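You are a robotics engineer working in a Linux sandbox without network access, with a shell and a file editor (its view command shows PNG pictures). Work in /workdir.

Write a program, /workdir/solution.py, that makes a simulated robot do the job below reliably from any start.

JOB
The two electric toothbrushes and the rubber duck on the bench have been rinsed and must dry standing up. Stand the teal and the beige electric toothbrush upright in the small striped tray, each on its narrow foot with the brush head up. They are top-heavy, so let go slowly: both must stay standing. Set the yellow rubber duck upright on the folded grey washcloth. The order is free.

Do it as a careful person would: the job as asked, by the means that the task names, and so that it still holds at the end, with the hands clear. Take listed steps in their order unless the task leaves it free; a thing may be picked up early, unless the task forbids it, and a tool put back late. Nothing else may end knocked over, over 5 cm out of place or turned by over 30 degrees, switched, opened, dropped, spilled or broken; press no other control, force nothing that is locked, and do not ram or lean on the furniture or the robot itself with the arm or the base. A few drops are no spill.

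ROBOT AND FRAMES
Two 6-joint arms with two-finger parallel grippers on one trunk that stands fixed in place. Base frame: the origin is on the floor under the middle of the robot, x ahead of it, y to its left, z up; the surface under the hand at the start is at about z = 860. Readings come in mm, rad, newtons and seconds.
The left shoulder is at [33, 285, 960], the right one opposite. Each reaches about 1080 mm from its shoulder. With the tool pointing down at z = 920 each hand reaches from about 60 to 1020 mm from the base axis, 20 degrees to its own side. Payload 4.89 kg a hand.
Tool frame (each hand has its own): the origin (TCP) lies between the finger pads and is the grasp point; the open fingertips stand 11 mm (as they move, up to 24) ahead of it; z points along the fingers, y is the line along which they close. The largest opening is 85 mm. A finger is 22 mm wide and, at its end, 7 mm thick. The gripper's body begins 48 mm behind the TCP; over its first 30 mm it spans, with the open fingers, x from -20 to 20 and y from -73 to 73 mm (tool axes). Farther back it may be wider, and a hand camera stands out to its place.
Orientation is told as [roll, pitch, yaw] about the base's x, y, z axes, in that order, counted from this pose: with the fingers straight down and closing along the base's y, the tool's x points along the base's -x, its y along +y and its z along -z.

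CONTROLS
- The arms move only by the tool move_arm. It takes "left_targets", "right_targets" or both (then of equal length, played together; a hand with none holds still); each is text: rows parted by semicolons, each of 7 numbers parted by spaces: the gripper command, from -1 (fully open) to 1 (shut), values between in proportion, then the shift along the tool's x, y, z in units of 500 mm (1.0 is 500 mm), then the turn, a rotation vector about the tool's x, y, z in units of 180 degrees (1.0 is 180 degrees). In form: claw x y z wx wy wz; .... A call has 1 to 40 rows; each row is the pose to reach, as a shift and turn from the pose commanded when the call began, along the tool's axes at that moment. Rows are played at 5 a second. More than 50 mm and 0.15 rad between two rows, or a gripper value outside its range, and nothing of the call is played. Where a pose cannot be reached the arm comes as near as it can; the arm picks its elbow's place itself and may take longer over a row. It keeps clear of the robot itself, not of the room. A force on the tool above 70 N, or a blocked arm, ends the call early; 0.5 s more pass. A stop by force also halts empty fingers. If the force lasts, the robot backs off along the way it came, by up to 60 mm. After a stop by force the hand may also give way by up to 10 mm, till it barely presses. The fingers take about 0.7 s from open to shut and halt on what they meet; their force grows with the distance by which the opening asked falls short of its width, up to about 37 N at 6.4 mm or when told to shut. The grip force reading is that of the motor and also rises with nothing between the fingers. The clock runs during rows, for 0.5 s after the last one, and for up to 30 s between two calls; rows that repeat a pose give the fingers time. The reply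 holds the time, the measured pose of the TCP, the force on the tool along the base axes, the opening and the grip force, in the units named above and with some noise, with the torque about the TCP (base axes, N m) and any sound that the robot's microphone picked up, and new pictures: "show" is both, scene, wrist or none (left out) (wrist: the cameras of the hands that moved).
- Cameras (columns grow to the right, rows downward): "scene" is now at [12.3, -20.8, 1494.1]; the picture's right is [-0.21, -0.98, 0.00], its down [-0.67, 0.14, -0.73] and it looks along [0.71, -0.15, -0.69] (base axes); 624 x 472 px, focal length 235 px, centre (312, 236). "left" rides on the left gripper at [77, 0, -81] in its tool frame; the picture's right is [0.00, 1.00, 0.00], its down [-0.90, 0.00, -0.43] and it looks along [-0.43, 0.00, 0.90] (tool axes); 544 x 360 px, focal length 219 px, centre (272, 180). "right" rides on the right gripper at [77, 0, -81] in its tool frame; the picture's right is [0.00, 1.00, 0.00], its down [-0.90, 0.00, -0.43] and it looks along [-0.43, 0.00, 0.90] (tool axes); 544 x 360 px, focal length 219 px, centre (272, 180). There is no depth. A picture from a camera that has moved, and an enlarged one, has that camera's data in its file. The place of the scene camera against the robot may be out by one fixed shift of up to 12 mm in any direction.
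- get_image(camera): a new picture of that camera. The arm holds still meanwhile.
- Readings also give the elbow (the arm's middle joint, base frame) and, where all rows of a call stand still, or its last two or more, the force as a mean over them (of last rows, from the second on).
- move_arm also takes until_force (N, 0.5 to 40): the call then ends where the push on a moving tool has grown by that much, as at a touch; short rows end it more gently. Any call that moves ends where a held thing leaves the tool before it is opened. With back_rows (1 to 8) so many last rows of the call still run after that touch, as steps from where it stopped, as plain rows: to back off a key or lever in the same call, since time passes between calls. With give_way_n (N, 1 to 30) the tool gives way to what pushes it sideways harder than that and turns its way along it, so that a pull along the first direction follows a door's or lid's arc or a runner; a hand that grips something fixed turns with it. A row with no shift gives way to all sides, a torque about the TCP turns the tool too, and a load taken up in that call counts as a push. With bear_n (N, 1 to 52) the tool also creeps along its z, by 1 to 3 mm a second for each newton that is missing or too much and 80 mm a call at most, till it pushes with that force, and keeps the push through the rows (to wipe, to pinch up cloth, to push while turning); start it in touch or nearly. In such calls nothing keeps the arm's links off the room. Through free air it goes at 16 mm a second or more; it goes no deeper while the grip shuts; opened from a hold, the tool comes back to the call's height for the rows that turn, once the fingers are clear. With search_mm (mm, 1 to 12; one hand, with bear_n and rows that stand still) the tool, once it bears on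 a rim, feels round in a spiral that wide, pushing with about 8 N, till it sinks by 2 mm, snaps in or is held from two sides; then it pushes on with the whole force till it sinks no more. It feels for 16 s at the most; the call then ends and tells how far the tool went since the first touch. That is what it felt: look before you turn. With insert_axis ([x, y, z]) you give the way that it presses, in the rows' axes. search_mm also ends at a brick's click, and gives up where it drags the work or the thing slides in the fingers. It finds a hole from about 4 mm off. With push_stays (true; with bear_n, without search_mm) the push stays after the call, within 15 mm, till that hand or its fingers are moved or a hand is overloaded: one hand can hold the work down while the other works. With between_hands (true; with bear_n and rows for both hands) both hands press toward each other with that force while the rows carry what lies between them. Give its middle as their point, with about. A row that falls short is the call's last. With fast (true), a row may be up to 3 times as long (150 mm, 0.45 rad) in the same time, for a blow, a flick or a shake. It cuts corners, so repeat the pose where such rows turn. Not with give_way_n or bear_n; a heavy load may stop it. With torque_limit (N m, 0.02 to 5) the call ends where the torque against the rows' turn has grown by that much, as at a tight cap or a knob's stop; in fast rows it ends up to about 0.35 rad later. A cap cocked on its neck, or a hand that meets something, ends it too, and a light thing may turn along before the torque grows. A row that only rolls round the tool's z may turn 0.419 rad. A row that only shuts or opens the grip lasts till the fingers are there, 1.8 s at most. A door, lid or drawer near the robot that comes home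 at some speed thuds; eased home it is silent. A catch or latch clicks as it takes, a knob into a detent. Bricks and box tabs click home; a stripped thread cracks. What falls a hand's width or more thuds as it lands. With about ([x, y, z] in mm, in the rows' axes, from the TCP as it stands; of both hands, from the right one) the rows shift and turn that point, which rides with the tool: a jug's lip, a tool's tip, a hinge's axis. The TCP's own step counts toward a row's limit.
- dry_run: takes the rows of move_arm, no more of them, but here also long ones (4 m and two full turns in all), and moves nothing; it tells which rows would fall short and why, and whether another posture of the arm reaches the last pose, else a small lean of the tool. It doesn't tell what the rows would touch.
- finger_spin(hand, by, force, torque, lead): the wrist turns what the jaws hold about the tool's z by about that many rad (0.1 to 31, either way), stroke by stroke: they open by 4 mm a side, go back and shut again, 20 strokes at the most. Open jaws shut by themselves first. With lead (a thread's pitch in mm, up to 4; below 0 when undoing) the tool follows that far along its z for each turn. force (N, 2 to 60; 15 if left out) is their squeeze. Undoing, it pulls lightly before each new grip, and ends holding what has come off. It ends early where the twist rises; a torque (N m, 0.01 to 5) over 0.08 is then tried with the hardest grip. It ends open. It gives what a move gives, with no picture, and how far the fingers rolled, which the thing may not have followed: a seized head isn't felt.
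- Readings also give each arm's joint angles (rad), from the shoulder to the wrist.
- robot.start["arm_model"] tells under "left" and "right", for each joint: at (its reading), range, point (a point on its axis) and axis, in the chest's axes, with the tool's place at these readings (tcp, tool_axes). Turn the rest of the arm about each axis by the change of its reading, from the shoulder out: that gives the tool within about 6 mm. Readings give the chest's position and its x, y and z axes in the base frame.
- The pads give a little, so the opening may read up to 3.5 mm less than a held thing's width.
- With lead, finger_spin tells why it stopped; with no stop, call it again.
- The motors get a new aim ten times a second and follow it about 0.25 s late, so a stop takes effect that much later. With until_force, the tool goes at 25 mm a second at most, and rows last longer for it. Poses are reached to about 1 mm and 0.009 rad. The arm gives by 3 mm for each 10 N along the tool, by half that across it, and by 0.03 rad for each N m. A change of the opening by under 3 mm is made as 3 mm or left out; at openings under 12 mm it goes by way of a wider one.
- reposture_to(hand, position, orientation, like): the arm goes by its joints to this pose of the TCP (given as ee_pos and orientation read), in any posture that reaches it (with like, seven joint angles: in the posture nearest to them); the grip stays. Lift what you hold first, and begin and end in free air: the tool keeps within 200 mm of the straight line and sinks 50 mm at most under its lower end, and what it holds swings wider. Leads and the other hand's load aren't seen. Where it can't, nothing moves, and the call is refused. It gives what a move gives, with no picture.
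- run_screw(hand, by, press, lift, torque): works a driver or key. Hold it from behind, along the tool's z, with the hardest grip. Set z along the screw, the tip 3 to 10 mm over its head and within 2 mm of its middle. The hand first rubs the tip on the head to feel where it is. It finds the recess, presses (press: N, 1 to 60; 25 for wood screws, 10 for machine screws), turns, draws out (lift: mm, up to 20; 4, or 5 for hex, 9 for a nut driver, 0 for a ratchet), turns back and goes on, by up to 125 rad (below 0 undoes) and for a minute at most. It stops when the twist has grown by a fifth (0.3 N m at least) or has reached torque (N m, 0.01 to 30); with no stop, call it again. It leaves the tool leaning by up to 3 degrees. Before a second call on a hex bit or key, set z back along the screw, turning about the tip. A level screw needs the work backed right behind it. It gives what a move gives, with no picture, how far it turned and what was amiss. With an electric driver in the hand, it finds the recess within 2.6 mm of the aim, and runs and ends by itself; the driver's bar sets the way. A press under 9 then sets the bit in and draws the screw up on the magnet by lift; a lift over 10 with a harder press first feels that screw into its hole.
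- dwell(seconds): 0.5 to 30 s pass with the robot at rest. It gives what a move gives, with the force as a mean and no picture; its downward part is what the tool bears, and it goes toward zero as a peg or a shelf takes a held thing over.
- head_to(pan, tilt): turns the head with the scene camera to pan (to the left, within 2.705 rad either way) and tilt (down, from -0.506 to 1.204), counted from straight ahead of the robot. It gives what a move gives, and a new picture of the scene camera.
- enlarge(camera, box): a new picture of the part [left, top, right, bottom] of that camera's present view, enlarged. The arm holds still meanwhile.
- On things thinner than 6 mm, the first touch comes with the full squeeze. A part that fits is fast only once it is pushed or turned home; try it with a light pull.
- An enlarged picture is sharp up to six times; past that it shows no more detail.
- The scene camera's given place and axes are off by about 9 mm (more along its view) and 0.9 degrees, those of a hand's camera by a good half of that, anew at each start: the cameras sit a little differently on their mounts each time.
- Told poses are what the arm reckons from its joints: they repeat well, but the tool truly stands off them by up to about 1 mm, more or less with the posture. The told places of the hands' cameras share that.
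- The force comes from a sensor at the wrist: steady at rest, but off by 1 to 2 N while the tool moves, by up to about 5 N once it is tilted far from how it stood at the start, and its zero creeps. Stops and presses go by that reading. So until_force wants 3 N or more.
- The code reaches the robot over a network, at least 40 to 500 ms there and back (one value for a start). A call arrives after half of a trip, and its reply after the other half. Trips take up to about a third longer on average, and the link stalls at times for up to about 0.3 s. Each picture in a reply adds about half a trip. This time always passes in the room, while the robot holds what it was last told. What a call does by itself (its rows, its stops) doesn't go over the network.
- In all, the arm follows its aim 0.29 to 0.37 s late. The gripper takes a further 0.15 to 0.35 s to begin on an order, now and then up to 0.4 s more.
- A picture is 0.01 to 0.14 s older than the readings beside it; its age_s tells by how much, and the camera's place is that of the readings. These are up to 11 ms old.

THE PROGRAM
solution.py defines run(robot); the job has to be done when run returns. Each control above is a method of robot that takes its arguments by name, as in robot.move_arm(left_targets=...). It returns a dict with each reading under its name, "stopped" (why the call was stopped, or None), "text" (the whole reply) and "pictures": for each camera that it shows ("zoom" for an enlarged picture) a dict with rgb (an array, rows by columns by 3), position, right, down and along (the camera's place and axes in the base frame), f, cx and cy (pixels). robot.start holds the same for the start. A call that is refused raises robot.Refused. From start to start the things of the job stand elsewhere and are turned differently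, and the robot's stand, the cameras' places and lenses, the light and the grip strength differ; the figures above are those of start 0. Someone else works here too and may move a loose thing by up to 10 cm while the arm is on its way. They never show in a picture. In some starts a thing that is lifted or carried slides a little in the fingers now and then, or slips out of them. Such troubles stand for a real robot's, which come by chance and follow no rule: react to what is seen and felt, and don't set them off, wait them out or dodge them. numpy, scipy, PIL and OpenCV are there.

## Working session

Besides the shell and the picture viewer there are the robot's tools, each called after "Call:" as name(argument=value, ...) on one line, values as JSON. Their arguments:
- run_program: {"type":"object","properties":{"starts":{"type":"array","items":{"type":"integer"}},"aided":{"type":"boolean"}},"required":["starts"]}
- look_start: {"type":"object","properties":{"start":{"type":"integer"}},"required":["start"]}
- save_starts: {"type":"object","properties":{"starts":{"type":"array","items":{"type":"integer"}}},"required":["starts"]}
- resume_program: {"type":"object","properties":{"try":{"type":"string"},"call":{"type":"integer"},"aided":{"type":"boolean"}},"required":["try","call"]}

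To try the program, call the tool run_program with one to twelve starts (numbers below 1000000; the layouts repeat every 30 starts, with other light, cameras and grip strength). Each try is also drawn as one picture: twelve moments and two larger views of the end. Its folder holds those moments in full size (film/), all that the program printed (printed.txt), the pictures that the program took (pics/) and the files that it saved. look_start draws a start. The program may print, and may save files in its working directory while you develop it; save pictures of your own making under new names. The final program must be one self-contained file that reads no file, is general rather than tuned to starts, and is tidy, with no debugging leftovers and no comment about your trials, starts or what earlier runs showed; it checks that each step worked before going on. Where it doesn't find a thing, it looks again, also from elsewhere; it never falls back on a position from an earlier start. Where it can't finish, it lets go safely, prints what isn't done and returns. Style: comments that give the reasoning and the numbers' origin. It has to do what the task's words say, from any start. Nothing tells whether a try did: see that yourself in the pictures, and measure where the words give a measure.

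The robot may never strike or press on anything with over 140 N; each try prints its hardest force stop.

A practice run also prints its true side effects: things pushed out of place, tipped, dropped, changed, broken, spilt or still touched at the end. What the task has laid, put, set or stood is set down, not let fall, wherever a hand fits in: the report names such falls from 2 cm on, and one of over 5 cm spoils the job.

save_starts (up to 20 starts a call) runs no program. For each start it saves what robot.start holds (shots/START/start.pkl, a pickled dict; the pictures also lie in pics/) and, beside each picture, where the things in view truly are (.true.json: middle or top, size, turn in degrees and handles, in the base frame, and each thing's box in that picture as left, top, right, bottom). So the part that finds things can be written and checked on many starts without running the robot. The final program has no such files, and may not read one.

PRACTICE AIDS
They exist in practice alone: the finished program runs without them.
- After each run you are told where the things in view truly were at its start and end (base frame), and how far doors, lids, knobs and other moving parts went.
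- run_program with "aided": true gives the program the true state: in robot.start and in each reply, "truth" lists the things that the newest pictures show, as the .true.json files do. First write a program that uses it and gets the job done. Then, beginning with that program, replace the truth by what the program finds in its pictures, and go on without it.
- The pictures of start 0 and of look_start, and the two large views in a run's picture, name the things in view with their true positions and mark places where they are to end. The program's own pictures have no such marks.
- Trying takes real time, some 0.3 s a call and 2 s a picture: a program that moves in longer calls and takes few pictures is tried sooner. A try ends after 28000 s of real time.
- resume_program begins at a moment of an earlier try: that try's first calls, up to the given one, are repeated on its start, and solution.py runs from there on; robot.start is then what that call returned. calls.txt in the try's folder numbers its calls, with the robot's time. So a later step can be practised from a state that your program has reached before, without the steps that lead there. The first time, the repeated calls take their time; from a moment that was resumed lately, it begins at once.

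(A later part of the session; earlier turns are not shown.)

```bash
cd /workdir && cat src/d_bench.py src/e_plan.py
```

```text
# ---------------------------------------------------------------------------------------------
# What is where on the bench
# ---------------------------------------------------------------------------------------------

SCENE_ERROR = 18.0      # what is left of the head camera's error once it is matched with the hands'


class Bench:
    """Takes pictures and keeps track of the things of the job and of all else that lies about."""

    def __init__(self, link, arms):
        self.link = link
        self.duck, self.tray, self.cloth = Duck(), Tray(), Cloth()
        self.brushes = [Brush("beige"), Brush("teal")]
        self.things = [self.duck, *self.brushes, self.tray, self.cloth]
        self.cluttered = np.zeros(CELLS.shape[:2], bool)
        self.on_bench = np.zeros(CELLS.shape[:2], bool)
        self.snags = []             # places of the TCP where it met something unseen or could not see its goal
        self.head_mount = None
        self.mounts, self.wood_hues = {}, {}        # of the hands' cameras
        pictures = link.robot.start["pictures"]
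        self.recognise([self.hand_view(arm, pictures[arm.side]) for arm in arms])

    def others(self, thing):
        """The other things of the job, as far as it is known where they are."""
        return [other for other in self.things if other is not thing and other.pose is not None]

    def home_of(self, thing):
        return self.cloth if thing is self.duck else self.tray

    def is_home(self, thing):
        """Whether it stands upright with its whole foot in the tray, or its body on the cloth."""
        home = self.home_of(thing)
        if thing.pose is None or home.pose is None:
            return False
        # The inner half of the cloth; the tray's floor less a foot's radius, with 7 mm for errors of sight.
        limits = (28, 24) if thing is self.duck else (54, 41)
        return bool(angle_between(thing.pose[1][:, 2], UP) < 10
                    and np.all(np.abs(place(inverse(home.pose), thing.pose[0])[:2]) < limits))

    def enlarged(self, camera, view, points):
        """A new picture of the part of that view which holds these points, enlarged six times at most."""
        size = np.array([view.width, view.height])
        pixels = view.project(points).clip(0, size)
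        half = size * np.clip(((np.ptp(pixels, axis=0) + 16) / size).max(), 1 / 6, 1) / 2
        middle = ((pixels.min(0) + pixels.max(0)) / 2).clip(half, size - half)
        corners = [int(value) for value in (*(middle - half), *(middle + half))]
        return self.link.call("enlarge", camera=camera, box=corners)["pictures"]["zoom"]

    def hand_view(self, arm, picture=None):
        """A view from that hand.  Its camera is set right by the first good look at the open fingers."""
        picture = picture or self.link.call("get_image", camera=arm.side)["pictures"][arm.side]
        view = View(picture, CELLS[self.on_bench], self.wood_hues.get(arm.side, (0, 0)))
        self.wood_hues.setdefault(arm.side, view.wood_hue)
        if arm.side not in self.mounts and arm.opening > FULL_OPENING - 2:
            correction, share = mount_correction(view, arm.pose, arm.opening)
            if share > 0.7:
                self.mounts[arm.side] = correction
        remount(view, arm.pose, self.mounts.get(arm.side, np.zeros(4)))
        view.hide([place(arm.pose, solid) for solid in finger_solids(arm.opening)])
        return view

    def close_view(self, arm, view, points):
        return self.hand_view(arm, self.enlarged(arm.side, view, points))

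    def scene_views(self):
        """The left and the right half of the reachable bench, overlapping by more than a brush's length."""
        whole = View(self.link.call("head_to", pan=-0.08, tilt=0.75)["pictures"]["scene"])
        return [View(self.enlarged("scene", whole, box((480, 950), (y - 360, y + 360), (BENCH, BENCH + 100))))
                for y in (200, -320)]

    def survey(self):
        """Looks over the whole bench with the head; the arms have to be at rest."""
        views = self.scene_views()
        self.head_mount = self.head_mount or self.compare_cameras(views)
        for view in views:
            view.position, view.axes = view.position + self.head_mount[0], self.head_mount[1] @ view.axes
        on_bench = np.any([sample(view.bench * view.visible, view.project(CELLS)) > 0.5 for view in views], 0)
        self.on_bench = ndimage.binary_erosion(on_bench, iterations=int(SCENE_ERROR / CELL), border_value=1)
        for thing in self.recognise(views, tolerance=SCENE_ERROR):
            thing.pose = None

    def compare_cameras(self, views):
        """The head's camera misplaces things by up to 45 mm; those of the hands see truer.

        Returns the shift and the rotation of the head's camera that mend that, and forgets the
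        things on which the cameras disagree.
        """
        true, seen = [], []
        for thing in self.things:
            pose = None if thing.pose is None else thing.find(views, within=65)
            if pose is None:
                thing.pose = None
            else:
                true.append(thing.centre - views[0].position)
                seen.append(place(pose, thing.middle) - views[0].position)
        true, seen = np.reshape(true, (-1, 3)), np.reshape(seen, (-1, 3))

        def mount(x):       # x counts in the errors that the mount is said to have: 12 mm and 0.9 degrees
            return 12 * x[:3], turn(x[3:], 0.9)

        def misses(x):      # a thing is placed to 4 mm, which is 0.004 rad from the head
            shift, rotation = mount(x)
            return np.append((unit(seen) @ rotation.T - unit(true - shift)) / 0.004, x)
        return mount(optimize.least_squares(misses, np.zeros(6), loss="soft_l1").x)

    def recognise(self, views, tolerance=0, within=np.inf):
        """Brings everything up to date from views from above.  Returns the things that are missing.

        A thing keeps its pose unless it is seen more than `tolerance` away from it.
        """
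        def depth(thing):
            return np.inf if thing.pose is None else np.linalg.norm(thing.pose[0] - views[0].position)

        missing = []
        for thing in [*sorted([self.duck, *self.brushes], key=depth), self.tray, self.cloth]:
            if thing.pose is None:
                thing.pose = thing.find(views)
            elif thing.showing(view := max(views, key=thing.showing)) > thing.least_showing:
                pose = thing.follow(view)
                if pose is None or thing.likeness(view, pose) < 0.5:
                    pose = thing.find(views, within)
                if pose is None:
                    missing.append(thing)
                elif thing.way_to(pose) > tolerance:
                    thing.pose = pose
            if thing.pose is not None and thing not in missing:
                for view in views:
                    view.hide([place(thing.pose, solid) for solid in thing.bulk])
        if self.duck.pose is not None and self.cloth.pose is not None:
            self.seat_duck(min(views, key=lambda view: np.linalg.norm(view.position - self.duck.centre)))
        for view in views:
            self.map_clutter(view)
        return missing

    def seat_duck(self, view):
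        """Slides the duck along the line of sight onto the cloth or the bench, whichever is under it."""
        ray = self.duck.centre - view.position

        def seated(z):
            return shifted(self.duck.pose, ray * (z - self.duck.pose[0][2]) / ray[2])
        # How far its middle is within the cloth's 110 x 98 mm; near the edge it rests on both.
        inset = min((55, 49) - np.abs(place(inverse(self.cloth.pose), seated(CLOTH_TOP)[0])[:2]))
        self.duck.pose = seated(BENCH + (CLOTH_TOP - BENCH) * ramp(inset, -15, 15))

    def map_clutter(self, view):
        """Notes the cells that show neither wood, nor glare, nor a thing of the job and its shadow."""
        pixels = view.project(CELLS + 6 * UP)
        seen = (sample(view.visible, pixels) > 0.5) & (unit(view.position - CELLS)[..., 2] > 0.45)
        foreign = (sample(view.looks["wood"], pixels) < 0.5) & (sample(view.rgb, pixels)[..., 1] < 235)
        for thing in self.things:
            if thing.pose is not None:
                foreign[foreign] = thing.distances(CELLS[foreign] + 10 * UP) > 14
        self.cluttered[seen] = (foreign & (sample(view.bench, pixels) > 0))[seen]

    def lies_free(self, thing):
        """Whether nothing is so near that the thing might rest on it."""
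        points = place(thing.pose, thing.points)
        return (all(other.distances(points).min() > 8 for other in self.others(thing))
                and np.sum(thing.distances(CELLS[self.cluttered] + 10 * UP) < 22) < 4)

    def hide_in_front(self, view, thing):
        """Masks what may hide the thing: the duck and brushes, and the near walls of a tray it is in."""
        def depth(other):
            return np.linalg.norm((other.centre - view.position)[:2])

        for other in (self.duck, *self.brushes):
            if other is not thing and other.pose is not None and (
                    thing in (self.tray, self.cloth) or depth(other) < depth(thing)):
                view.hide([place(other.pose, solid) for solid in other.bulk], margin=4)
        if thing in self.brushes and self.is_home(thing):
            eye = place(inverse(self.tray.pose), view.position)
            view.hide([place(self.tray.pose, wall) for wall in self.tray.walls
                       if (eye - wall.mean(0))[:2] @ wall.mean(0)[:2] > 0], margin=6)

    def track(self, thing, view):
        """The thing's pose in a close view; raises a Setback if it is no longer about where it was."""
        self.hide_in_front(view, thing)
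        pose = thing.follow(view)
        if pose is None:
            raise Setback(f"the {thing.name} is not where it was")
        return pose


# ---------------------------------------------------------------------------------------------
# Choosing grips and ways
# ---------------------------------------------------------------------------------------------

LIFT = 40.0             # carried this high, a thing clears the tray's rim by 10 mm and has not far to fall
HIGH = BENCH + 290      # a hand that points down here passes 40 mm over a standing brush
# In the tray's corners, 13 mm from two walls, two feet stand as far apart as is safe: 79 mm.
SLOTS = box((-34, 34), (-20, 20), (TRAY_FLOOR - BENCH,))
# Costs count millimetres of missing room; a part that would overlap another by 8 mm is too tight.
COMFORTABLE, TOO_TIGHT = 35.0, 160.0

# held: the thing's pose in the tool's frame; width: the thing's, between the pads; hover: the shift
# to where the hand has a last look round; final: whether the thing can be put in its place so.
Grip = namedtuple("Grip", "cost held width opening hover final arm", defaults=[None])

# Where a brush is held, as (cost, distance from the foot, width).  Best is 72 mm, as near the centre
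# of weight as the power key at 105 mm allows.  The ends only serve to free a brush that has fallen.
MIDDLE_HOLDS = ((0, 72, 28), (14, 58, 28))
END_HOLDS = ((20, 133, 26), (20, 36, 28), (25, 14, 29), (35, 168, 11))


def brush_grips(pose):
    """The ways to take a brush: its axis 12 mm ahead of the TCP, so that the fingertips stay off the bench.

    To stand it up, the hand leans toward the head by 30 to 40 degrees: with the brush upright it
    then points down by as much, which keeps its camera and wrist clear of the tray and the bench.
    """
    foot, axis = pose[0], pose[1][:, 2]
    standing = axis[2] > 0.7
    ways = [(40 - lean, hold, lean, 0, True) for lean in (40, 35, 30) for hold in MIDDLE_HOLDS]
    if not standing:
        ways += [(abs(lean) / 3, hold, lean, roll, False)
                 for lean in (0, -30, 30) for roll in (0, 180) for hold in MIDDLE_HOLDS + END_HOLDS]
    for toward in [heading(angle) for angle in range(-80, 81, 20)] if standing else [-UP]:
        toward = unit(toward - axis * (toward @ axis))
        across = np.cross(axis, toward)
        for (cost, (extra, along, width), lean, roll, final), spare in itertools.product(ways, (16, 8)):
            rotation = turn(across, lean) @ np.column_stack([-axis, across, toward]) @ turn(UP, roll)
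            held = compose(inverse((foot + along * axis - 12 * rotation[:, 2], rotation)), pose)
            hover = -90 * rotation[:, 2] if standing else 70 * UP
            yield Grip(cost + extra + 16 - spare, held, width, width + 2 * spare, hover, final)


def duck_grips(pose):
    """The same for the duck: from above, with the fingertips on its wings, 26 mm over its base.

    Aslant, it may have a wing on the bench; then it is taken by the head, the hand leaning half as much.
    """
    aslant = angle_between(pose[1][:, 2], UP) > 10
    holds = [(0, (18, 0, 53), 43)] if aslant else [(0, (0, 0, 26), 68), (12, (0, 0, 32), 68)]
    back = unit(pose[1][:, 2] + UP)
    for side, skew, (extra, spot, width) in itertools.product((0, 180), (0, -12, 12), holds):
        rotation = swing(pose[1][:, 2], back) @ pose[1] @ turn(UP, side + skew) @ FINGERS_DOWN
        cost = extra + abs(skew) + abs(bearing(-rotation[:, 0])) / 30
        held = compose(inverse((place(pose, spot) + 11 * back, rotation)), pose)
        yield Grip(cost, held, width, min(width + 28, FULL_OPENING), hover=100 * back, final=True)


def stood(held, base, degrees):
    """The tool's pose that stands the held thing upright on that point, the hand facing that way."""
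    rotation = swing(held[1][:, 2], UP)
    rotation = turn(UP, degrees + 90 - bearing(rotation[:, 1])) @ rotation
    return base - rotation @ held[0], rotation


def backed_off(tool):
    """Where the hand goes after letting go: straight back along its fingers."""
    return shifted(tool, -100 * tool[1][:, 2])


class Planner:
    """Weighs moves by reach and by the room that they leave, for the bench as it is now."""

    def __init__(self, bench, arms):
        self.bench, self.arms = bench, arms
        # Pictures from above don't tell heights; most things are about as high as they are wide.
        heights = (2 * CELL * ndimage.distance_transform_edt(bench.cluttered)).clip(0, 150)
        columns = [CELLS[heights >= z] + z * UP for z in range(10, 151, 12)]
        self.clutter = cKDTree(np.concatenate([*columns, np.zeros((1, 3))]))
        self.brink = cKDTree(np.concatenate([CELLS[~bench.on_bench], np.zeros((1, 3))])[:, :2])

    def cost(self, arm, waypoints, opening, target=None, held=None):
        """0 for a move with room to spare, more the tighter it is, and infinite if it can't be made.

        The target is no obstacle; with `held` it rides in the hand.
        """
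        poses = [waypoints[0], *glide(waypoints, held[0] if held else np.zeros(3), 20, 10)]
        links = arm.link_balls(poses[1:])
        if links is None:
            return np.inf
        riding = [HAND_BALLS, finger_balls(opening)]
        if held:
            riding.append(np.column_stack([place(held, target.balls[:, :3]), target.balls[:, 3]]))
        riding = np.concatenate(riding)
        moving = np.array([place(pose, riding[:, :3]) for pose in poses])
        lowest = min((moving[:, :len(HAND_BALLS), 2] - HAND_BALLS[:, 3]).min(), (links[:, 2] - links[:, 3]).min())
        if lowest < BENCH + 15:
            return np.inf
        centres = np.concatenate([*moving, links[:, :3]])
        radii = np.append(np.tile(riding[:, 3], len(poses)), links[:, 3])
        # Clutter is known only roughly, so its cost is capped; the things of the job are known to a few mm.
        cost = 2 * np.clip(6 - (self.clutter.query(centres, distance_upper_bound=70)[0] - radii).min(), 0, 12)
        for thing in self.bench.others(target):
            gap = (thing.distances(centres) - radii).min()
            if thing.on_end:
                gap -= 12                       # the lightest touch topples a standing brush
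            cost += max(12 - gap, 0) + 10 * max(2 - gap, 0)
        return cost

    def pinches(self, grip, thing, tool):
        """Whether the fingers would shut on something else too, like the tray's wall beside a fallen brush."""
        across = np.arange(-grip.opening / 2, grip.opening / 2 + 1, 2)
        between = box((-14, -7, 0, 7, 14), across, fingertip_reach(grip.width) - np.array([5, 12, 19]))
        return any(other.distances(place(tool, between)).min() < 3 for other in self.bench.others(thing))

    def snag_cost(self, tool):
        """Makes the hand try another way where one has failed."""
        return 50 * sum(np.linalg.norm(tool[0] - snag) < 20 for snag in self.bench.snags)

    def route(self, arm, start, goal, opening):
        """(cost beyond that of its ends, waypoints) for the empty hand: straight, or else with one detour."""
        low, rotation = min(start, goal, key=lambda pose: pose[0][2])
        turns = [np.eye(3), swing(rotation[:, 2], -UP)]
        if angle_between(start[1][:, 1], goal[1][:, 1]) > 100:      # the wrist may have to go the long way round
            turns += [turn(UP, 90) @ turns[1], turn(UP, -90) @ turns[1]]
        detours = [(low * [1, 1, 0] + offset, turned @ rotation) for turned in turns
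                   for offset in box((0, -130, 130), (0, -130, 130), (min(low[2] + 70, HIGH), HIGH))]
        detours.sort(key=lambda via: np.linalg.norm(via[0] - start[0]) + np.linalg.norm(via[0] - goal[0]))
        least = max(min(self.cost(arm, [end, end], opening), TOO_TIGHT) for end in (start, goal))
        best = (np.inf, [goal])
        for waypoints in [[goal]] + [[via, goal] for via in detours]:
            best = min(best, (self.cost(arm, [start, *waypoints], opening) - least, waypoints), key=itemgetter(0))
            if best[0] < 1:
                break
        return best

    def approach_cost(self, grip, pose):
        hover = shifted(compose(pose, inverse(grip.held)), grip.hover)
        return grip.cost + self.route(grip.arm, grip.arm.aim, hover, grip.opening)[0]

    def grips(self, thing, pose, final):
        """The grips that can be had on the thing in that pose, best first."""
        grips = []
        for grip in (duck_grips if thing is self.bench.duck else brush_grips)(pose):
            tool = compose(pose, inverse(grip.held))
            if (final and not grip.final) or self.pinches(grip, thing, tool):
                continue
            for arm in self.arms:
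                cost = self.cost(arm, [tool, shifted(tool, 1.1 * grip.hover)], grip.opening, thing)
                cost += grip.cost + np.linalg.norm(tool[0] - arm.root) / 50 + self.snag_cost(tool)
                if cost < TOO_TIGHT:
                    grips.append(grip._replace(cost=cost, arm=arm))
        return sorted(grips, key=itemgetter(0))

    def landings(self, grip, thing, start):
        """The poses of the tool that stand the thing in its place, each with a cost."""
        home, outward = self.bench.home_of(thing), grip.arm.outward
        if thing is self.bench.duck:
            now = bearing(-start[1][:, 0])
            return [(abs(change) / 10, stood(grip.held, at_height(home.centre, CLOTH_TOP), now + change))
                    for change in range(-90, 91, 30)]
        # Best is the far corner from the other brush, or from the side on which that one still lies,
        # with the hand coming in from its own side by 40 degrees.
        other = next(brush for brush in self.bench.brushes if brush is not thing)
        away = np.array([0, outward, 0])
        if other.pose is not None:
            away = unit((home.centre - other.centre) * [self.bench.is_home(other), 1, 0])
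        return [(abs(angle + 40 * outward) / 5 + (40 - (slot - home.centre) @ away) / 2,
                 stood(grip.held, slot, angle))
                for slot in place(home.pose, SLOTS) for angle in range(-100, 101, 20)]

    def delivery(self, grip, thing, start):
        """(cost, a pose 70 mm short of the goal from which to look at it, the pose that sets the thing down)."""
        arm, held = grip.arm, grip.held
        best = (TOO_TIGHT, None, None)
        for cost, down in sorted(self.landings(grip, thing, start), key=itemgetter(0)):
            if cost >= best[0]:
                break
            over = shifted(down, thing.clearance * UP)
            cost += self.cost(arm, [down, backed_off(down)], thing.release[-1], thing) + self.snag_cost(over) / 4
            stages = [shifted(over, 70 * heading(bearing(over[1][:, 0]) + angle)) for angle in thing.lookouts]
            bases = np.array([place(stage, held[0]) for stage in stages])
            ways = np.linalg.norm(bases - place(start, held[0]), axis=1)
            # What slips out near the edge of the bench may fall to the floor.
            extras = (ways - ways.min()) / 20 + (120 - self.brink.query(bases[:, :2])[0]).clip(0) / 8
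            for extra, stage in sorted(zip(extras, stages), key=itemgetter(0)):
                if cost + extra < best[0]:
                    extra += self.cost(arm, [start, stage, over], grip.width, thing, held)
                    best = min(best, (cost + extra + self.snag_cost(stage) / 4, stage, down), key=itemgetter(0))
        return best

    def direct(self, thing, pose, limit=TOO_TIGHT):
        """(cost, grip) of the best grip with which the thing can go from that pose to its place."""
        best, tried = (limit, None), set()
        for grip in self.grips(thing, pose, final=True):
            kind = (grip.arm, round(grip.held[1][2, 2], 2))     # the way to the goal hangs on arm and lean only
            if grip.cost < best[0] - 10 and kind not in tried:
                tried.add(kind)
                lifted = shifted(compose(pose, inverse(grip.held)), LIFT * UP)
                total = self.approach_cost(grip, pose) + self.delivery(grip, thing, lifted)[0]
                best = min(best, (total, grip), key=itemgetter(0))
        return best

    def free_poses(self, thing):
        """Poses in which the thing would rest on bare bench with room for the fingers, nearest first."""
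        shifts = box(np.arange(-240, 241, 20), np.arange(-240, 241, 20), (0,))
        poses = []
        for angle in (bearing(thing.axis), *range(-90, 91, 30)):
            rotation, turned = thing.levelled(angle), angle_between(thing.axis, heading(angle))
            origins = at_height(thing.centre, thing.resting) + shifts - rotation @ thing.middle
            centres = (origins[:, None] + thing.balls[:, :3] @ rotation.T).reshape(-1, 3)
            # An open finger takes 18 mm beside the thing.  Clutter is mapped too large, with its shadows.
            room = [self.clutter.query(centres)[0] + 15, self.brink.query(centres[:, :2])[0] - 12]
            room += [other.distances(centres) for other in self.bench.others(thing)]
            room = (np.min(room, 0).reshape(len(shifts), -1) - thing.balls[:, 3]).min(1)
            costs = np.linalg.norm(shifts, axis=1) + 3 * turned + 4 * (40 - room).clip(0)
            poses += [(cost, (origin, rotation)) for cost, origin in zip(costs[room > 18], origins[room > 18])]
        return [pose for _, pose in sorted(poses, key=itemgetter(0))]

    def carrying_cost(self, grip, thing, pose):
        """The cost of lifting the thing over to that pose, beyond that of the tight spot where it lies."""
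        ends = [compose(end, inverse(grip.held)) for end in (thing.pose, pose)]
        height = max(end[0][2] for end in ends) + LIFT
        lifted, over = ((at_height(end[0], height), end[1]) for end in ends)
        whole, at_outset = (self.cost(grip.arm, way, grip.opening, thing, grip.held)
                            for way in ([lifted, over, ends[1]], [lifted, lifted]))
        return whole - min(at_outset, 3 * TOO_TIGHT)

    def relay(self, thing):
        """(cost, grip, pose): how to take the thing and where to lay it so that it can then be had well.

        The cost is that of the tighter of the two trips, and a fifth of the other's.
        """
        grips = self.grips(thing, thing.pose, final=False)[:12]
        costs = [self.approach_cost(grip, thing.pose) for grip in grips]
        best = (TOO_TIGHT, None, None)
        for count, pose in enumerate(self.free_poses(thing)[:400] if grips else ()):
            if best[0] < COMFORTABLE + count / 3:       # the longer the search, the less choosy
                break
            first, chosen = best[0], None
            for cost, grip in zip(costs, grips):
                if cost < first and (total := cost + self.carrying_cost(grip, thing, pose)) < first:
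                    first, chosen = total, grip
            if chosen and self.grips(thing, shifted(pose, [20, 0, 0]), final=True):     # with reach to spare
                second = self.direct(thing, pose, best[0])[0]
                best = min(best, (max(first, second) + min(first, second) / 5, chosen, pose), key=itemgetter(0))
        return best
```

```bash
cd /workdir && cat src/f_job.py
```

```text
# ---------------------------------------------------------------------------------------------
# The job
# ---------------------------------------------------------------------------------------------

TRIES = 12      # for each thing: a relay, a thing that was moved and a slip take one each, a dead end four
# How to feel, as (force in N that counts as a touch, step a row).  The force reading of a moving tool is
# off by up to 2 N, and a stop takes effect two rows late; so the last millimetres go slowest.
APPROACH, LOWERING, TOUCHDOWN, LAYING = (6.0, 20.0), (4.0, 4.0), (3.5, 1.0), (3.5, 0.4)


class Job:
    """Puts one thing after the other in its place, and begins anew with a look whenever a step fails."""

    def __init__(self, robot):
        self.link = Link(robot)
        self.arms = [Arm(self.link, "left"), Arm(self.link, "right")]
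        self.bench = Bench(self.link, self.arms)
        self.checked = set()        # things that a hand's camera has seen standing free in their place

    @property
    def planner(self):
        return Planner(self.bench, self.arms)

    def run(self):
        # The duck goes first, so that nothing has to be carried past standing brushes.
        tries = {thing: 0 for thing in (self.bench.duck, *self.bench.brushes)}
        while True:
            self.attempt(self.step_back_and_look)
            self.checked = {thing for thing in self.checked if self.bench.is_home(thing)}
            waiting = [thing for thing in tries if thing not in self.checked and tries[thing] < TRIES]
            if not waiting:
                break
            thing = min(waiting, key=lambda thing: tries[thing] // 4)   # another thing may be in its way
            setback = self.attempt(self.put_away, thing)
            tries[thing] += 4 if isinstance(setback, DeadEnd) else 1
        for thing in tries:
            if thing not in self.checked:
                print(f"Not done: the {thing.name} does not stand {self.bench.home_of(thing).where}.")

    @staticmethod
    def attempt(step, *arguments):
        """Runs the step.  Returns the setback that ended it, or None."""
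        try:
            step(*arguments)
        except Setback as setback:
            print(f"Setback: {setback}.")
            return setback
        return None

    def park(self, arm):
        arm.asked_opening = FULL_OPENING
        if np.linalg.norm(arm.aim[0] - arm.rest[0]) > 10:
            cost, waypoints = self.planner.route(arm, arm.aim, arm.rest, FULL_OPENING)
            if np.isinf(cost) or self.attempt(partial(arm.travel, step=45), waypoints):
                arm.unwind()

    def go(self, arm, goal):
        """Moves an empty hand.  Only one arm is ever over the bench."""
        self.park(next(other for other in self.arms if other is not arm))
        cost, waypoints = self.planner.route(arm, arm.aim, goal, arm.asked_opening)
        if cost > TOO_TIGHT:
            raise Setback(f"the {arm.side} hand has no clear way")
        arm.travel(waypoints, step=45)

    def step_back_and_look(self):
        for arm in self.arms:
            self.park(arm)
        self.bench.survey()

    def look_down_on(self, point):
        """Looks from high up, and a little from the side so that a standing brush shows its length."""
        arm = min(self.arms, key=lambda arm: np.linalg.norm(point - arm.root))
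        out = at_height(point - arm.root, 0) + [0, 100 * arm.outward, 0]
        out *= min(1, 730 / np.linalg.norm(out))                # as far as the arm reaches at that height
        self.go(arm, (at_height(arm.root + out, HIGH), FINGERS_DOWN))
        view = self.bench.hand_view(arm)
        return arm, view, self.bench.recognise([view], within=MOVED_AT_MOST)

    def inspect(self, thing):
        """Finds the thing and its place, from elsewhere if the head did not, and measures it from near by."""
        needed = (thing, self.bench.home_of(thing))
        for x, y in itertools.product((700, 520), (0, -250, -500, 250, 450)):   # views that cover all in reach
            if any(one.pose is None for one in needed):
                self.look_down_on(np.array([x, y, BENCH]))
        for one in needed:
            if one.pose is None:
                raise DeadEnd(f"the {one.name} is nowhere to be seen")
        arm, view, missing = self.look_down_on(thing.centre)
        if thing in missing:
            thing.pose = None
            raise Setback(f"the {thing.name} is not where it seemed to be")
        if not (self.bench.is_home(thing) or thing.on_end):
            self.gauge(arm, view, thing)

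    def gauge(self, arm, view, thing):
        """Finds exactly how the thing lies.  If it may rest on something, that takes a second point of view."""
        def close_up(view):
            around = thing.points[:, None] + box((-20, 20), (-20, 20), (-20, 20))
            return self.bench.close_view(arm, view, place(thing.pose, around.reshape(-1, 3)))

        first = close_up(view)
        thing.lay_flat(first)
        if self.bench.lies_free(thing):
            return
        # From 140 mm apart and 330 mm over it, each mm by which the views differ is 2.4 mm of height.
        asides = [shifted(arm.aim, 140 * heading(bearing(thing.axis) + angle))
                  for angle in (90, -90, 50, -50, 130, -130)]
        planner = self.planner
        arm.travel([min(asides, key=lambda aside: planner.cost(arm, [arm.aim, aside], arm.asked_opening))])
        flat = thing.pose
        thing.triangulate([first, close_up(self.bench.hand_view(arm))])
        if thing.centre[2] < thing.resting + 4 and angle_between(thing.pose[1][:, 2], flat[1][:, 2]) < 10:
            thing.lay_flat(first)

    def put_away(self, thing):
        """One trip: to the thing's place, or else to a stopover where it can be taken better."""
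        self.inspect(thing)
        if self.bench.is_home(thing):
            self.checked.add(thing)
            return
        planner = self.planner
        cost, grip = planner.direct(thing, thing.pose)
        stopover = None
        if grip is None or grip.cost > COMFORTABLE:
            relay_cost, relay_grip, pose = planner.relay(thing)
            if grip is None or relay_cost < cost - 20:          # a second trip has to gain real room
                grip, stopover = relay_grip, pose
        if grip is None:
            raise DeadEnd(f"there is no room to take the {thing.name}")
        arm = grip.arm
        arm.asked_opening = grip.opening
        self.go(arm, shifted(compose(thing.pose, inverse(grip.held)), grip.hover))
        load = Load(self.bench, thing, grip)
        try:
            load.take()
            if stopover:
                load.lay_down(stopover)
            else:
                self.deliver(load)
        except Setback:
            load.give_up()
            raise
        if not stopover:
            self.confirm(arm, thing)

    def deliver(self, load):
        """Carries the thing over its place, making sure twice that this has not been moved, and sets it down."""
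        arm, thing, home = load.arm, load.thing, self.bench.home_of(load.thing)
        for _ in range(5):
            _, stage, down = self.planner.delivery(load.grip._replace(held=load.held), thing, arm.aim)
            if down is None:
                raise Setback(f"there is no room to set the {thing.name} down")
            spot = place(inverse(home.pose), place(down, load.held[0]))
            load.carry(stage)
            if not self.still_there(home, arm, self.bench.hand_view(arm)):
                continue
            load.carry(load.upright_on(place(home.pose, spot) + thing.clearance * UP))
            view = self.bench.hand_view(arm)
            if self.still_there(home, arm, view):
                load.set_down(place(home.pose, spot), view)
                return
        raise Setback(f"the {home.name} is out of sight or does not stay in one place")

    def still_there(self, home, arm, view):
        """Whether the tray or the cloth is seen where it was; if so, the old and the new pose are averaged."""
        self.check_placed(view)
        self.bench.hide_in_front(view, home)
        pose = home.relocate(view)
        if pose is None:
            self.bench.snags.append(arm.aim[0])
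            return False
        shift = pose[0] - home.pose[0]
        twist = Rotation.from_matrix(pose[1] @ home.pose[1].T).as_rotvec(degrees=True)
        stayed = np.linalg.norm(shift) < 14 and np.linalg.norm(twist) < 14      # twice what two pictures differ
        home.pose = home.nudged(home.pose, shift / 2, twist / 2) if stayed else pose
        return stayed

    def check_placed(self, view):
        """Makes sure that what has been put in its place is still there, as far as this view shows it."""
        for thing in self.checked:
            own_view = view.copy()
            self.bench.hide_in_front(own_view, thing)
            if thing.gone(own_view):
                thing.pose = None
                raise Setback(f"the {thing.name} no longer stands in its place")

    def confirm(self, arm, thing):
        """Gives the thing time to rock or fall, and sees whether it stands where it was left."""
        self.link.call("dwell", seconds=1.0)
        view = self.bench.hand_view(arm)
        self.check_placed(view)
        self.bench.hide_in_front(view, thing)
        pose = thing.follow(view)
        if pose is None or np.linalg.norm(pose[0] - thing.pose[0]) > 20:
            thing.pose = None
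            raise Setback(f"the {thing.name} did not stay standing")
        self.checked.add(thing)


class Load:
    """One thing on its way through one hand: from the last look before the grip till it is let go."""

    def __init__(self, bench, thing, grip):
        self.bench, self.thing, self.grip, self.arm = bench, thing, grip, grip.arm
        self.held = None                # its pose in the tool's frame while it is held
        self.origin = thing.pose
        self.way_out = self.arm.aim

    def holds(self):
        """Whether the opening fits the thing, on whose hard skin the pads give by 0.8 mm."""
        return self.arm.asked_opening == 0 and abs(self.arm.opening + 0.8 - self.grip.width) < self.thing.leeway

    def take(self):
        """Aims anew from the hover, goes down by feel, and shuts only if the thing lies between the fingers."""
        arm, thing, grip = self.arm, self.thing, self.grip
        tool = compose(thing.pose, inverse(grip.held))
        for _ in range(4):
            self.origin = thing.pose = self.bench.track(thing, self.bench.hand_view(arm))
            aimed, tool = tool, compose(thing.pose, inverse(grip.held))
            if np.linalg.norm(tool[0] - arm.aim[0]) < 5:        # the pads centre it from that far
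                break
            self.way_out = shifted(tool, grip.hover)
            arm.travel([shifted(aimed, 0.65 * grip.hover), shifted(tool, 0.65 * grip.hover)])
            if arm.feel(tool, *APPROACH):
                self.bench.snags.append(tool[0])
                raise Setback(f"the fingers met something beside the {thing.name}")
        else:
            raise Setback(f"the {thing.name} does not stay in one place")
        arm.grip(grip.width + 10, grip.width + 5, 0)    # by steps, so that the first pad does not flick it
        if not self.holds():
            raise Setback(f"the fingers shut to {arm.opening:.0f} mm, which is not the {thing.name}")
        self.held = compose(inverse(arm.pose), thing.pose)
        self.carry(shifted(arm.aim, LIFT * UP), step=15)

    def check_hold(self):
        if not self.holds():
            raise Setback(f"the {self.thing.name} slipped out")
        self.thing.pose = compose(self.arm.pose, self.held)

    def carry(self, pose, step=25):
        self.way_out = None
        self.arm.travel([pose], pivot=self.held[0], step=step)
        self.check_hold()

    def lower(self, pose, force, step):
        """Creeps toward the pose and tells whether the thing touched something on the way."""
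        touched = self.arm.feel(pose, force, step)
        self.check_hold()
        return touched

    def upright_on(self, base):
        """The tool's pose nearest to the present one that has the thing upright on that point."""
        return stood(self.held, base, bearing(self.arm.aim[1][:, 1]) - 90)

    def measure(self, view):
        """Finds how the brush sits between the pads, where it may have sagged, turned or slid."""
        brush = self.thing
        lower_half = place(brush.pose, loft((-4, 16, 16, 0), (74, 16, 16, 0)))
        close = self.bench.close_view(self.arm, view, lower_half)
        self.bench.hide_in_front(close, brush)
        close.position, close.axes = compose(inverse(self.arm.pose), (close.position, close.axes))
        for _ in range(2):      # the pads leave it free only in their own plane, the tool's x and z
            self.held = brush.snap(close, self.held, (3, 1.5, 3, 0.5, 4, 0.5))

    def set_down(self, base, view):
        """Stands the thing on that point.  A brush stays standing if it leans by less than 9 degrees."""
        if self.thing is self.bench.duck:
            self.lower(self.upright_on(base), *LOWERING)    # the cloth is too soft to be felt: the height decides
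        else:
            self.measure(view)
            self.carry(self.upright_on(base + self.thing.clearance * UP))
            if self.lower(self.upright_on(base + 9 * UP), *LOWERING):
                raise Setback(f"the {self.thing.name} caught on its way into the tray")
            if not self.lower(self.upright_on(base - 10 * UP), *TOUCHDOWN):
                raise Setback(f"the {self.thing.name} found no floor")
        self.let_go(backed_off(self.arm.aim))

    def lay_down(self, pose):
        """Lays the thing on the bench with neither a fall nor a push, as a brush may lie on its power key."""
        tool = compose(pose, inverse(self.held))
        self.carry((at_height(tool[0], max(tool[0][2] + LIFT, self.arm.aim[0][2])), tool[1]))
        if not self.lower(shifted(tool, 12 * UP), *LOWERING):
            self.lower(tool, *LAYING)
        self.let_go(shifted(self.arm.aim, 80 * UP))

    def let_go(self, way_out):
        """Opens by the smallest steps that the gripper makes, so that the thing settles between the pads."""
        self.held, self.way_out = None, way_out
        self.arm.grip(*self.thing.release)
        self.arm.travel([way_out], step=15)

    def give_up(self):
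        """Puts back what is still held; else opens and leaves without sweeping over what has fallen."""
        arm = self.arm
        if self.held and self.holds():
            try:
                rise = max(BENCH + LIFT - place(arm.pose, self.held[0])[2], 1)
                self.carry(shifted(arm.aim, rise * UP), step=10)
                self.lay_down(self.origin)
                return
            except Setback as setback:
                print(f"Setback: {setback}.")
            if self.held and self.holds():
                arm.feel(shifted(arm.aim, -2 * LIFT * UP), *TOUCHDOWN)
        if self.held:
            self.thing.pose = None
        if arm.asked_opening == 0:
            arm.grip(*self.thing.release)
        arm.play(glide([arm.aim, self.way_out or shifted(arm.aim, 80 * UP)], step=20))


def run(robot):
    Job(robot).run()
```

```bash
cd /workdir && (time python3 t_plan.py) 2>&1 | tail -40
```

```text
0  14=r14 L90 o85 s25+0 h-21 e260 | relay38 l16 L0 o60 s72 [-60. -40.] 0 35=r25 L30 o60 s72+10 h40 e139 | 16=l13 L40 o60 s72+3 h-40 e119 1s
1  14=r14 L90 o85 s25+0 h-28 e138 | relay29 r16 L0 o60 s72 [-60.   0.] 0 26=r25 L30 o60 s72+1 h40 e147 | 14=l13 L40 o60 s72+1 h-40 e164 2s
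2  15=r15 L90 o85 s25+0 h-83 e147 | relay35 r28 L0 o60 s72 [-80.  20.] 0 29=r25 L30 o60 s72+4 h40 e131 | 14=l13 L40 o60 s72+1 h-40 e169 2s
3  17=r15 L90 o85 s25+1 h84 e186 | 32=r25 L30 o60 s72+7 h40 e116 | 14=l12 L40 o60 s72+2 h-40 e162 0s
4  13=r13 L90 o85 s25+0 h-20 e206 | relay26 r15 L0 o60 s72 [-40. -20.] 0 23=r20 L35 o60 s72+3 h40 e128 | 26=l25 L40 o60 s72+1 h-40 e162 1s
5  17=r12 L90 o85 s25+5 h-48 e122 | relay35 r16 L0 o60 s72 [-60. -20.] 0 32=r25 L30 o60 s72+7 h40 e150 | 19=l13 L40 o60 s72+6 h-40 e94 2s
6  15=r15 L90 o85 s25+0 h82 e197 | relay28 r16 L0 o60 s72 [ -60. -140.] 0 24=r19 L35 o60 s72+5 h40 e122 | 32=l25 L30 o60 s72+7 h-40 e82 6s
7  14=r14 L90 o85 s25+0 h-52 e236 | relay36 l23 L0 o60 s72 [-20. -20.] 0 32=l25 L30 o60 s72+6 h-60 e193 | 13=l12 L40 o60 s72+1 h-40 e171 1s
8  17=l16 L90 o85 s25+1 h-53 e133 | relay38 l17 L0 o60 s72 [-80. -20.] 30 35=l21 L35 o60 s72+14 h-60 e105 | 22=l19 L35 o60 s72+3 h-40 e136 7s
9  16=r16 L90 o85 s25+0 h0 e182 | relay35 l17 L0 o60 s72 [-80. -20.] 30 32=l21 L35 o60 s72+11 h-40 e134 | 24=l19 L35 o60 s72+4 h-60 e167 5s
10  16=r15 L90 o85 s25+1 h-88 e146 | relay31 l24 L0 o60 s72 [-60.  20.] 0 26=l25 L30 o60 s72+1 h-40 e146 | 14=l13 L40 o60 s72+0 h-40 e166 1s
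11  15=r12 L90 o85 s25+2 h13 e118 | relay31 r16 L0 o60 s72 [-40. -40.] 0 28=r25 L30 o60 s72+3 h40 e131 | 19=l13 L40 o60 s72+5 h-40 e99 5s
12  14=r14 L90 o85 s25+0 h-17 e158 | 49=l43 L30 o60 s58+6 h-20 e127 | 13=l12 L40 o60 s72+0 h-40 e145 1s
13  14=r14 L90 o85 s25+0 h-16 e220 | 26=r25 L30 o60 s72+0 h40 e146 | 18=l12 L40 o60 s72+5 h-60 e153 0s
14  15=r15 L90 o85 s25+0 h-57 e252 | relay37 l16 L0 o60 s72 [-40.  40.] 0 34=l25 L30 o60 s72+9 h-60 e112 | 21=l18 L40 o60 s72+2 h-40 e123 1s
15  15=r15 L90 o85 s25+0 h43 e179 | relay47 r24 L0 o60 s72 [-120. -120.] 0 41=r30 L40 o44 s72+11 h40 e152 | 15=l13 L40 o60 s72+1 h-40 e129 8s
16  12=r12 L90 o85 s25+0 h-22 e190 | 23=r20 L35 o60 s72+3 h40 e189 | 13=l13 L40 o60 s72+0 h-40 e150 0s
17  12=r10 L90 o85 s25+3 h2 e118 | 34=r25 L30 o60 s72+9 h40 e168 | 17=l12 L40 o60 s72+5 h-40 e102 0s
18  18=r13 L90 o85 s25+5 h-7 e125 | relay40 r28 L0 o60 s72 [-80.  20.] 0 34=r25 L30 o60 s72+10 h40 e101 | 19=l13 L40 o60 s72+5 h-60 e130 2s
19  15=r15 L90 o85 s25+0 h-67 e160 | relay34 r16 L0 o60 s72 [-60.   0.] 0 31=r25 L30 o60 s72+6 h40 e130 | 38=l28 L40 o60 s72+9 h-60 e97 1s
20  13=r12 L90 o85 s25+1 h-32 e126 | relay35 r15 L0 o60 s72 [-40.   0.] 0 31=r25 L30 o60 s72+7 h40 e100 | 15=l14 L40 o60 s72+1 h-40 e132 1s
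21  15=r15 L90 o85 s25+0 h-10 e154 | relay26 r17 L0 o60 s72 [ -80. -100.] 0 20=r20 L35 o60 s72+1 h40 e195 | 20=l19 L35 o60 s72+0 h-40 e177 6s
22  16=r16 L90 o85 s25+0 h75 e197 | relay31 r17 L0 o60 s72 [-100.  -20.] 0 27=r25 L30 o60 s72+2 h40 e139 | 20=l19 L35 o60 s72+0 h-40 e152 4s
23  13=r13 L90 o85 s25+0 h-41 e237 | 27=r27 L30 o60 s72+0 h40 e192 | 13=l12 L40 o60 s72+0 h-40 e187 0s
24  16=r15 L90 o85 s25+1 h71 e173 | relay31 r15 L0 o60 s72 [-40.   0.] 0 28=r25 L30 o60 s72+3 h40 e136 | 18=l17 L40 o60 s72+0 h-40 e176 1s
25  20=r16 L90 o85 s25+4 h31 e105 | relay38 l17 L0 o60 s72 [-100.   20.] 0 34=l25 L30 o60 s72+9 h-60 e116 | 23=l19 L35 o60 s72+4 h-40 e107 3s
26  14=r14 L90 o85 s25+0 h12 e195 | relay41 r16 L0 o60 s72 [-60.   0.] 0 38=r25 L30 o60 s72+13 h40 e95 | 20=l15 L40 o60 s72+5 h-60 e134 2s
27  15=r15 L90 o85 s25+0 h-32 e192 | relay43 r26 L0 o60 s72 [-120. -100.] 0 28=r24 L40 o60 s72+4 h40 e116 | 17=l13 L40 o60 s72+4 h-40 e108 2s
28  16=r14 L90 o85 s25+3 h40 e124 | relay36 l16 L0 o60 s72 [-60.   0.] 0 33=l25 L30 o60 s72+8 h-40 e173 | 14=l13 L40 o60 s72+0 h-40 e137 1s
29  15=r15 L90 o85 s25+0 h-51 e148 | relay36 l25 L0 o60 s72 [-60.  20.] 0 31=l25 L30 o60 s72+6 h-40 e172 | 14=l13 L40 o60 s72+0 h-40 e152 1s

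real	0m52.598s
user	1m41.848s
sys	0m0.630s
```

```bash
cd /workdir && cat t_fallen.py && (time timeout 550 python3 t_fallen.py) 2>&1 | tail -70
```

```text
from t_plan import *
def case(i):
    rng=np.random.default_rng(i); job=setup(i%30); B=job.bench
    solve(job,B.duck); solve(job,B.brushes[0]); t=B.brushes[1]
    while True:
        if i%3:
            f=rng.uniform([-46,-33],[46,33]); a=rng.uniform(0,360); h=heading(a)
            d=min((62*np.sign(h[0])-f[0])/h[0],(49*np.sign(h[1])-f[1])/h[1])
            if d<35: continue
            sl=np.arctan(25.5/d) if d>75 else -np.arctan(38/(222-d))
            ax=h*np.cos(sl)+UP*np.sin(sl); foot=at_height(f,44)+h*d-ax*d/np.cos(sl); kind='rim%.0f'%np.degrees(sl)
        else:
            k=rng.integers(4); n=heading(90*k); ax=heading(90*k+rng.choice((-90,90))); foot=n*((64,51)[k%2]+15)+ax*(rng.uniform(-60,60)-75)+15*UP; kind='wall'
        t.pose=compose(B.tray.pose,(foot,swing(UP,ax)))
        if B.brushes[0].distances(place(t.pose,t.points)).min()>2: break
    gap=B.brushes[0].distances(place(t.pose,t.points)).min(); t0=time.time()
    return f'{i} {kind} b{bearing(t.axis):.0f} gap{gap:.0f}'+solve(job,t)+' %.0fs'%(time.time()-t0)
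from multiprocessing import Pool
for s in Pool(2).imap(case,map(int,sys.argv[1:] or range(36))): print(s,flush=True)
0 wall b-1 gap20 relay43 l37 L-0 o61 s14 [ 40. -80.] -1 26=r14 L40 o60 s72+12 h20 e97 2s
1 rim-14 b73 gap17 40=l29 L40 o60 s58+11 h-40 e164 0s
2 rim-12 b25 gap19 27=l17 L40 o60 s72+11 h-40 e169 0s
3 wall b-156 gap20 relay44 r41 L-0 o61 s14 [80.  0.] -90 16=l15 L40 o60 s72+1 h-40 e162 2s
4 rim-14 b87 gap31 21=l19 L40 o60 s72+2 h-40 e162 0s
5 rim-14 b-176 gap29 36=l30 L40 o60 s58+6 h-40 e94 0s
6 wall b90 gap19 FAIL 0s
7 rim19 b42 gap17 relay33 l30 L30 o60 s72 [  0. 140.] 42 13=l11 L40 o60 s72+2 h-40 e124 0s
8 rim-14 b-66 gap9 relay38 l34 L0 o58 s133 [120.  60.] -66 19=l15 L40 o60 s72+4 h-40 e136 2s
9 wall b-165 gap59 relay48 l41 L0 o61 s14 [100. 140.] -90 19=l14 L40 o60 s72+4 h-60 e167 1s
10 rim-14 b74 gap17 39=l32 L40 o60 s58+7 h-40 e125 0s
11 rim-13 b-122 gap46 relay76 l44 L0 o42 s133 [120. 240.] -122 17=l12 L40 o60 s72+5 h-40 e99 4s
12 wall b34 gap84 relay35 l32 L-0 o58 s133 [-20.  40.] 34 13=l11 L40 o60 s72+2 h-40 e145 0s
13 rim19 b-0 gap52 34=l29 L30 o60 s72+5 h-60 e153 0s
14 rim-12 b110 gap12 48=l11 L40 o60 s72+37 h-40 e123 0s
15 wall b3 gap19 relay55 r45 L0 o58 s133 [ -40. -160.] 3 36=r29 L40 o60 s72+7 h40 e82 2s
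16 rim-14 b-107 gap18 relay38 r33 L0 o58 s133 [-60. -40.] -90 26=r20 L40 o60 s72+6 h20 e128 2s
17 rim19 b18 gap36 relay46 l42 L-0 o58 s133 [ 20. 160.] 30 16=l12 L40 o60 s72+5 h-40 e102 2s
18 wall b19 gap57 relay41 l38 L-0 o58 s133 [ 60. 160.] 19 17=l12 L40 o60 s72+5 h-60 e130 1s
19 rim-12 b-148 gap35 35=l20 L40 o60 s72+15 h-60 e56 0s
20 rim-14 b106 gap43 29=l27 L40 o60 s58+2 h-40 e132 0s
21 wall b134 gap57 relay52 l49 L-0 o43 s168 [-60. 240.] 134 14=l13 L40 o60 s72+0 h-40 e224 2s
22 rim-13 b-16 gap8 relay109 l106 L0 o60 s58 [-20. 160.] -0 15=l14 L40 o60 s72+1 h-40 e152 1s
23 rim-14 b-170 gap35 relay22 l19 L0 o60 s72 [-80.   0.] -90 15=l15 L40 o60 s72+0 h-40 e146 1s
24 wall b29 gap57 relay58 l56 L0 o43 s168 [ 20. 200.] 30 12=l12 L40 o60 s72+0 h-40 e176 2s
25 rim16 b-177 gap12 relay44 l40 L30 o58 s133 [140. 100.] 90 18=l13 L40 o60 s72+4 h-40 e107 2s
26 rim-14 b32 gap15 relay26 l19 L0 o60 s72 [  60. -120.] 32 22=l16 L40 o60 s72+6 h-60 e176 1s
27 wall b155 gap85 relay43 l39 L-0 o61 s14 [60. 80.] 90 17=l13 L40 o60 s72+4 h-40 e108 1s
28 rim-14 b2 gap43 34=l33 L40 o60 s58+1 h-40 e137 0s
29 rim17 b-99 gap9 relay51 l46 L30 o58 s133 [ -20. -140.] -90 24=l14 L40 o60 s72+11 h-40 e64 1s
30 wall b-91 gap20 relay54 l51 L-0 o61 s14 [40. 60.] -60 17=l15 L40 o60 s72+3 h-40 e119 30s
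31 rim-14 b-58 gap11 relay39 r36 L0 o58 s133 [60. 80.] -60 16=l15 L40 o60 s72+0 h-40 e164 1s
32 rim-12 b31 gap53 16=l14 L40 o60 s72+2 h-40 e169 0s
33 wall b-156 gap20 relay60 r57 L30 o43 s168 [120.  40.] -90 16=l15 L40 o60 s72+1 h-40 e162 4s
34 rim15 b103 gap18 relay36 l33 L0 o58 s133 [120. -40.] 103 16=l16 L40 o60 s72+0 h-40 e162 1s
35 rim17 b143 gap9 relay36 l30 L0 o58 s133 [160.  60.] 143 26=l14 L40 o60 s72+13 h-20 e71 1s

real	1m41.195s
user	3m10.204s
sys	0m0.734s
```

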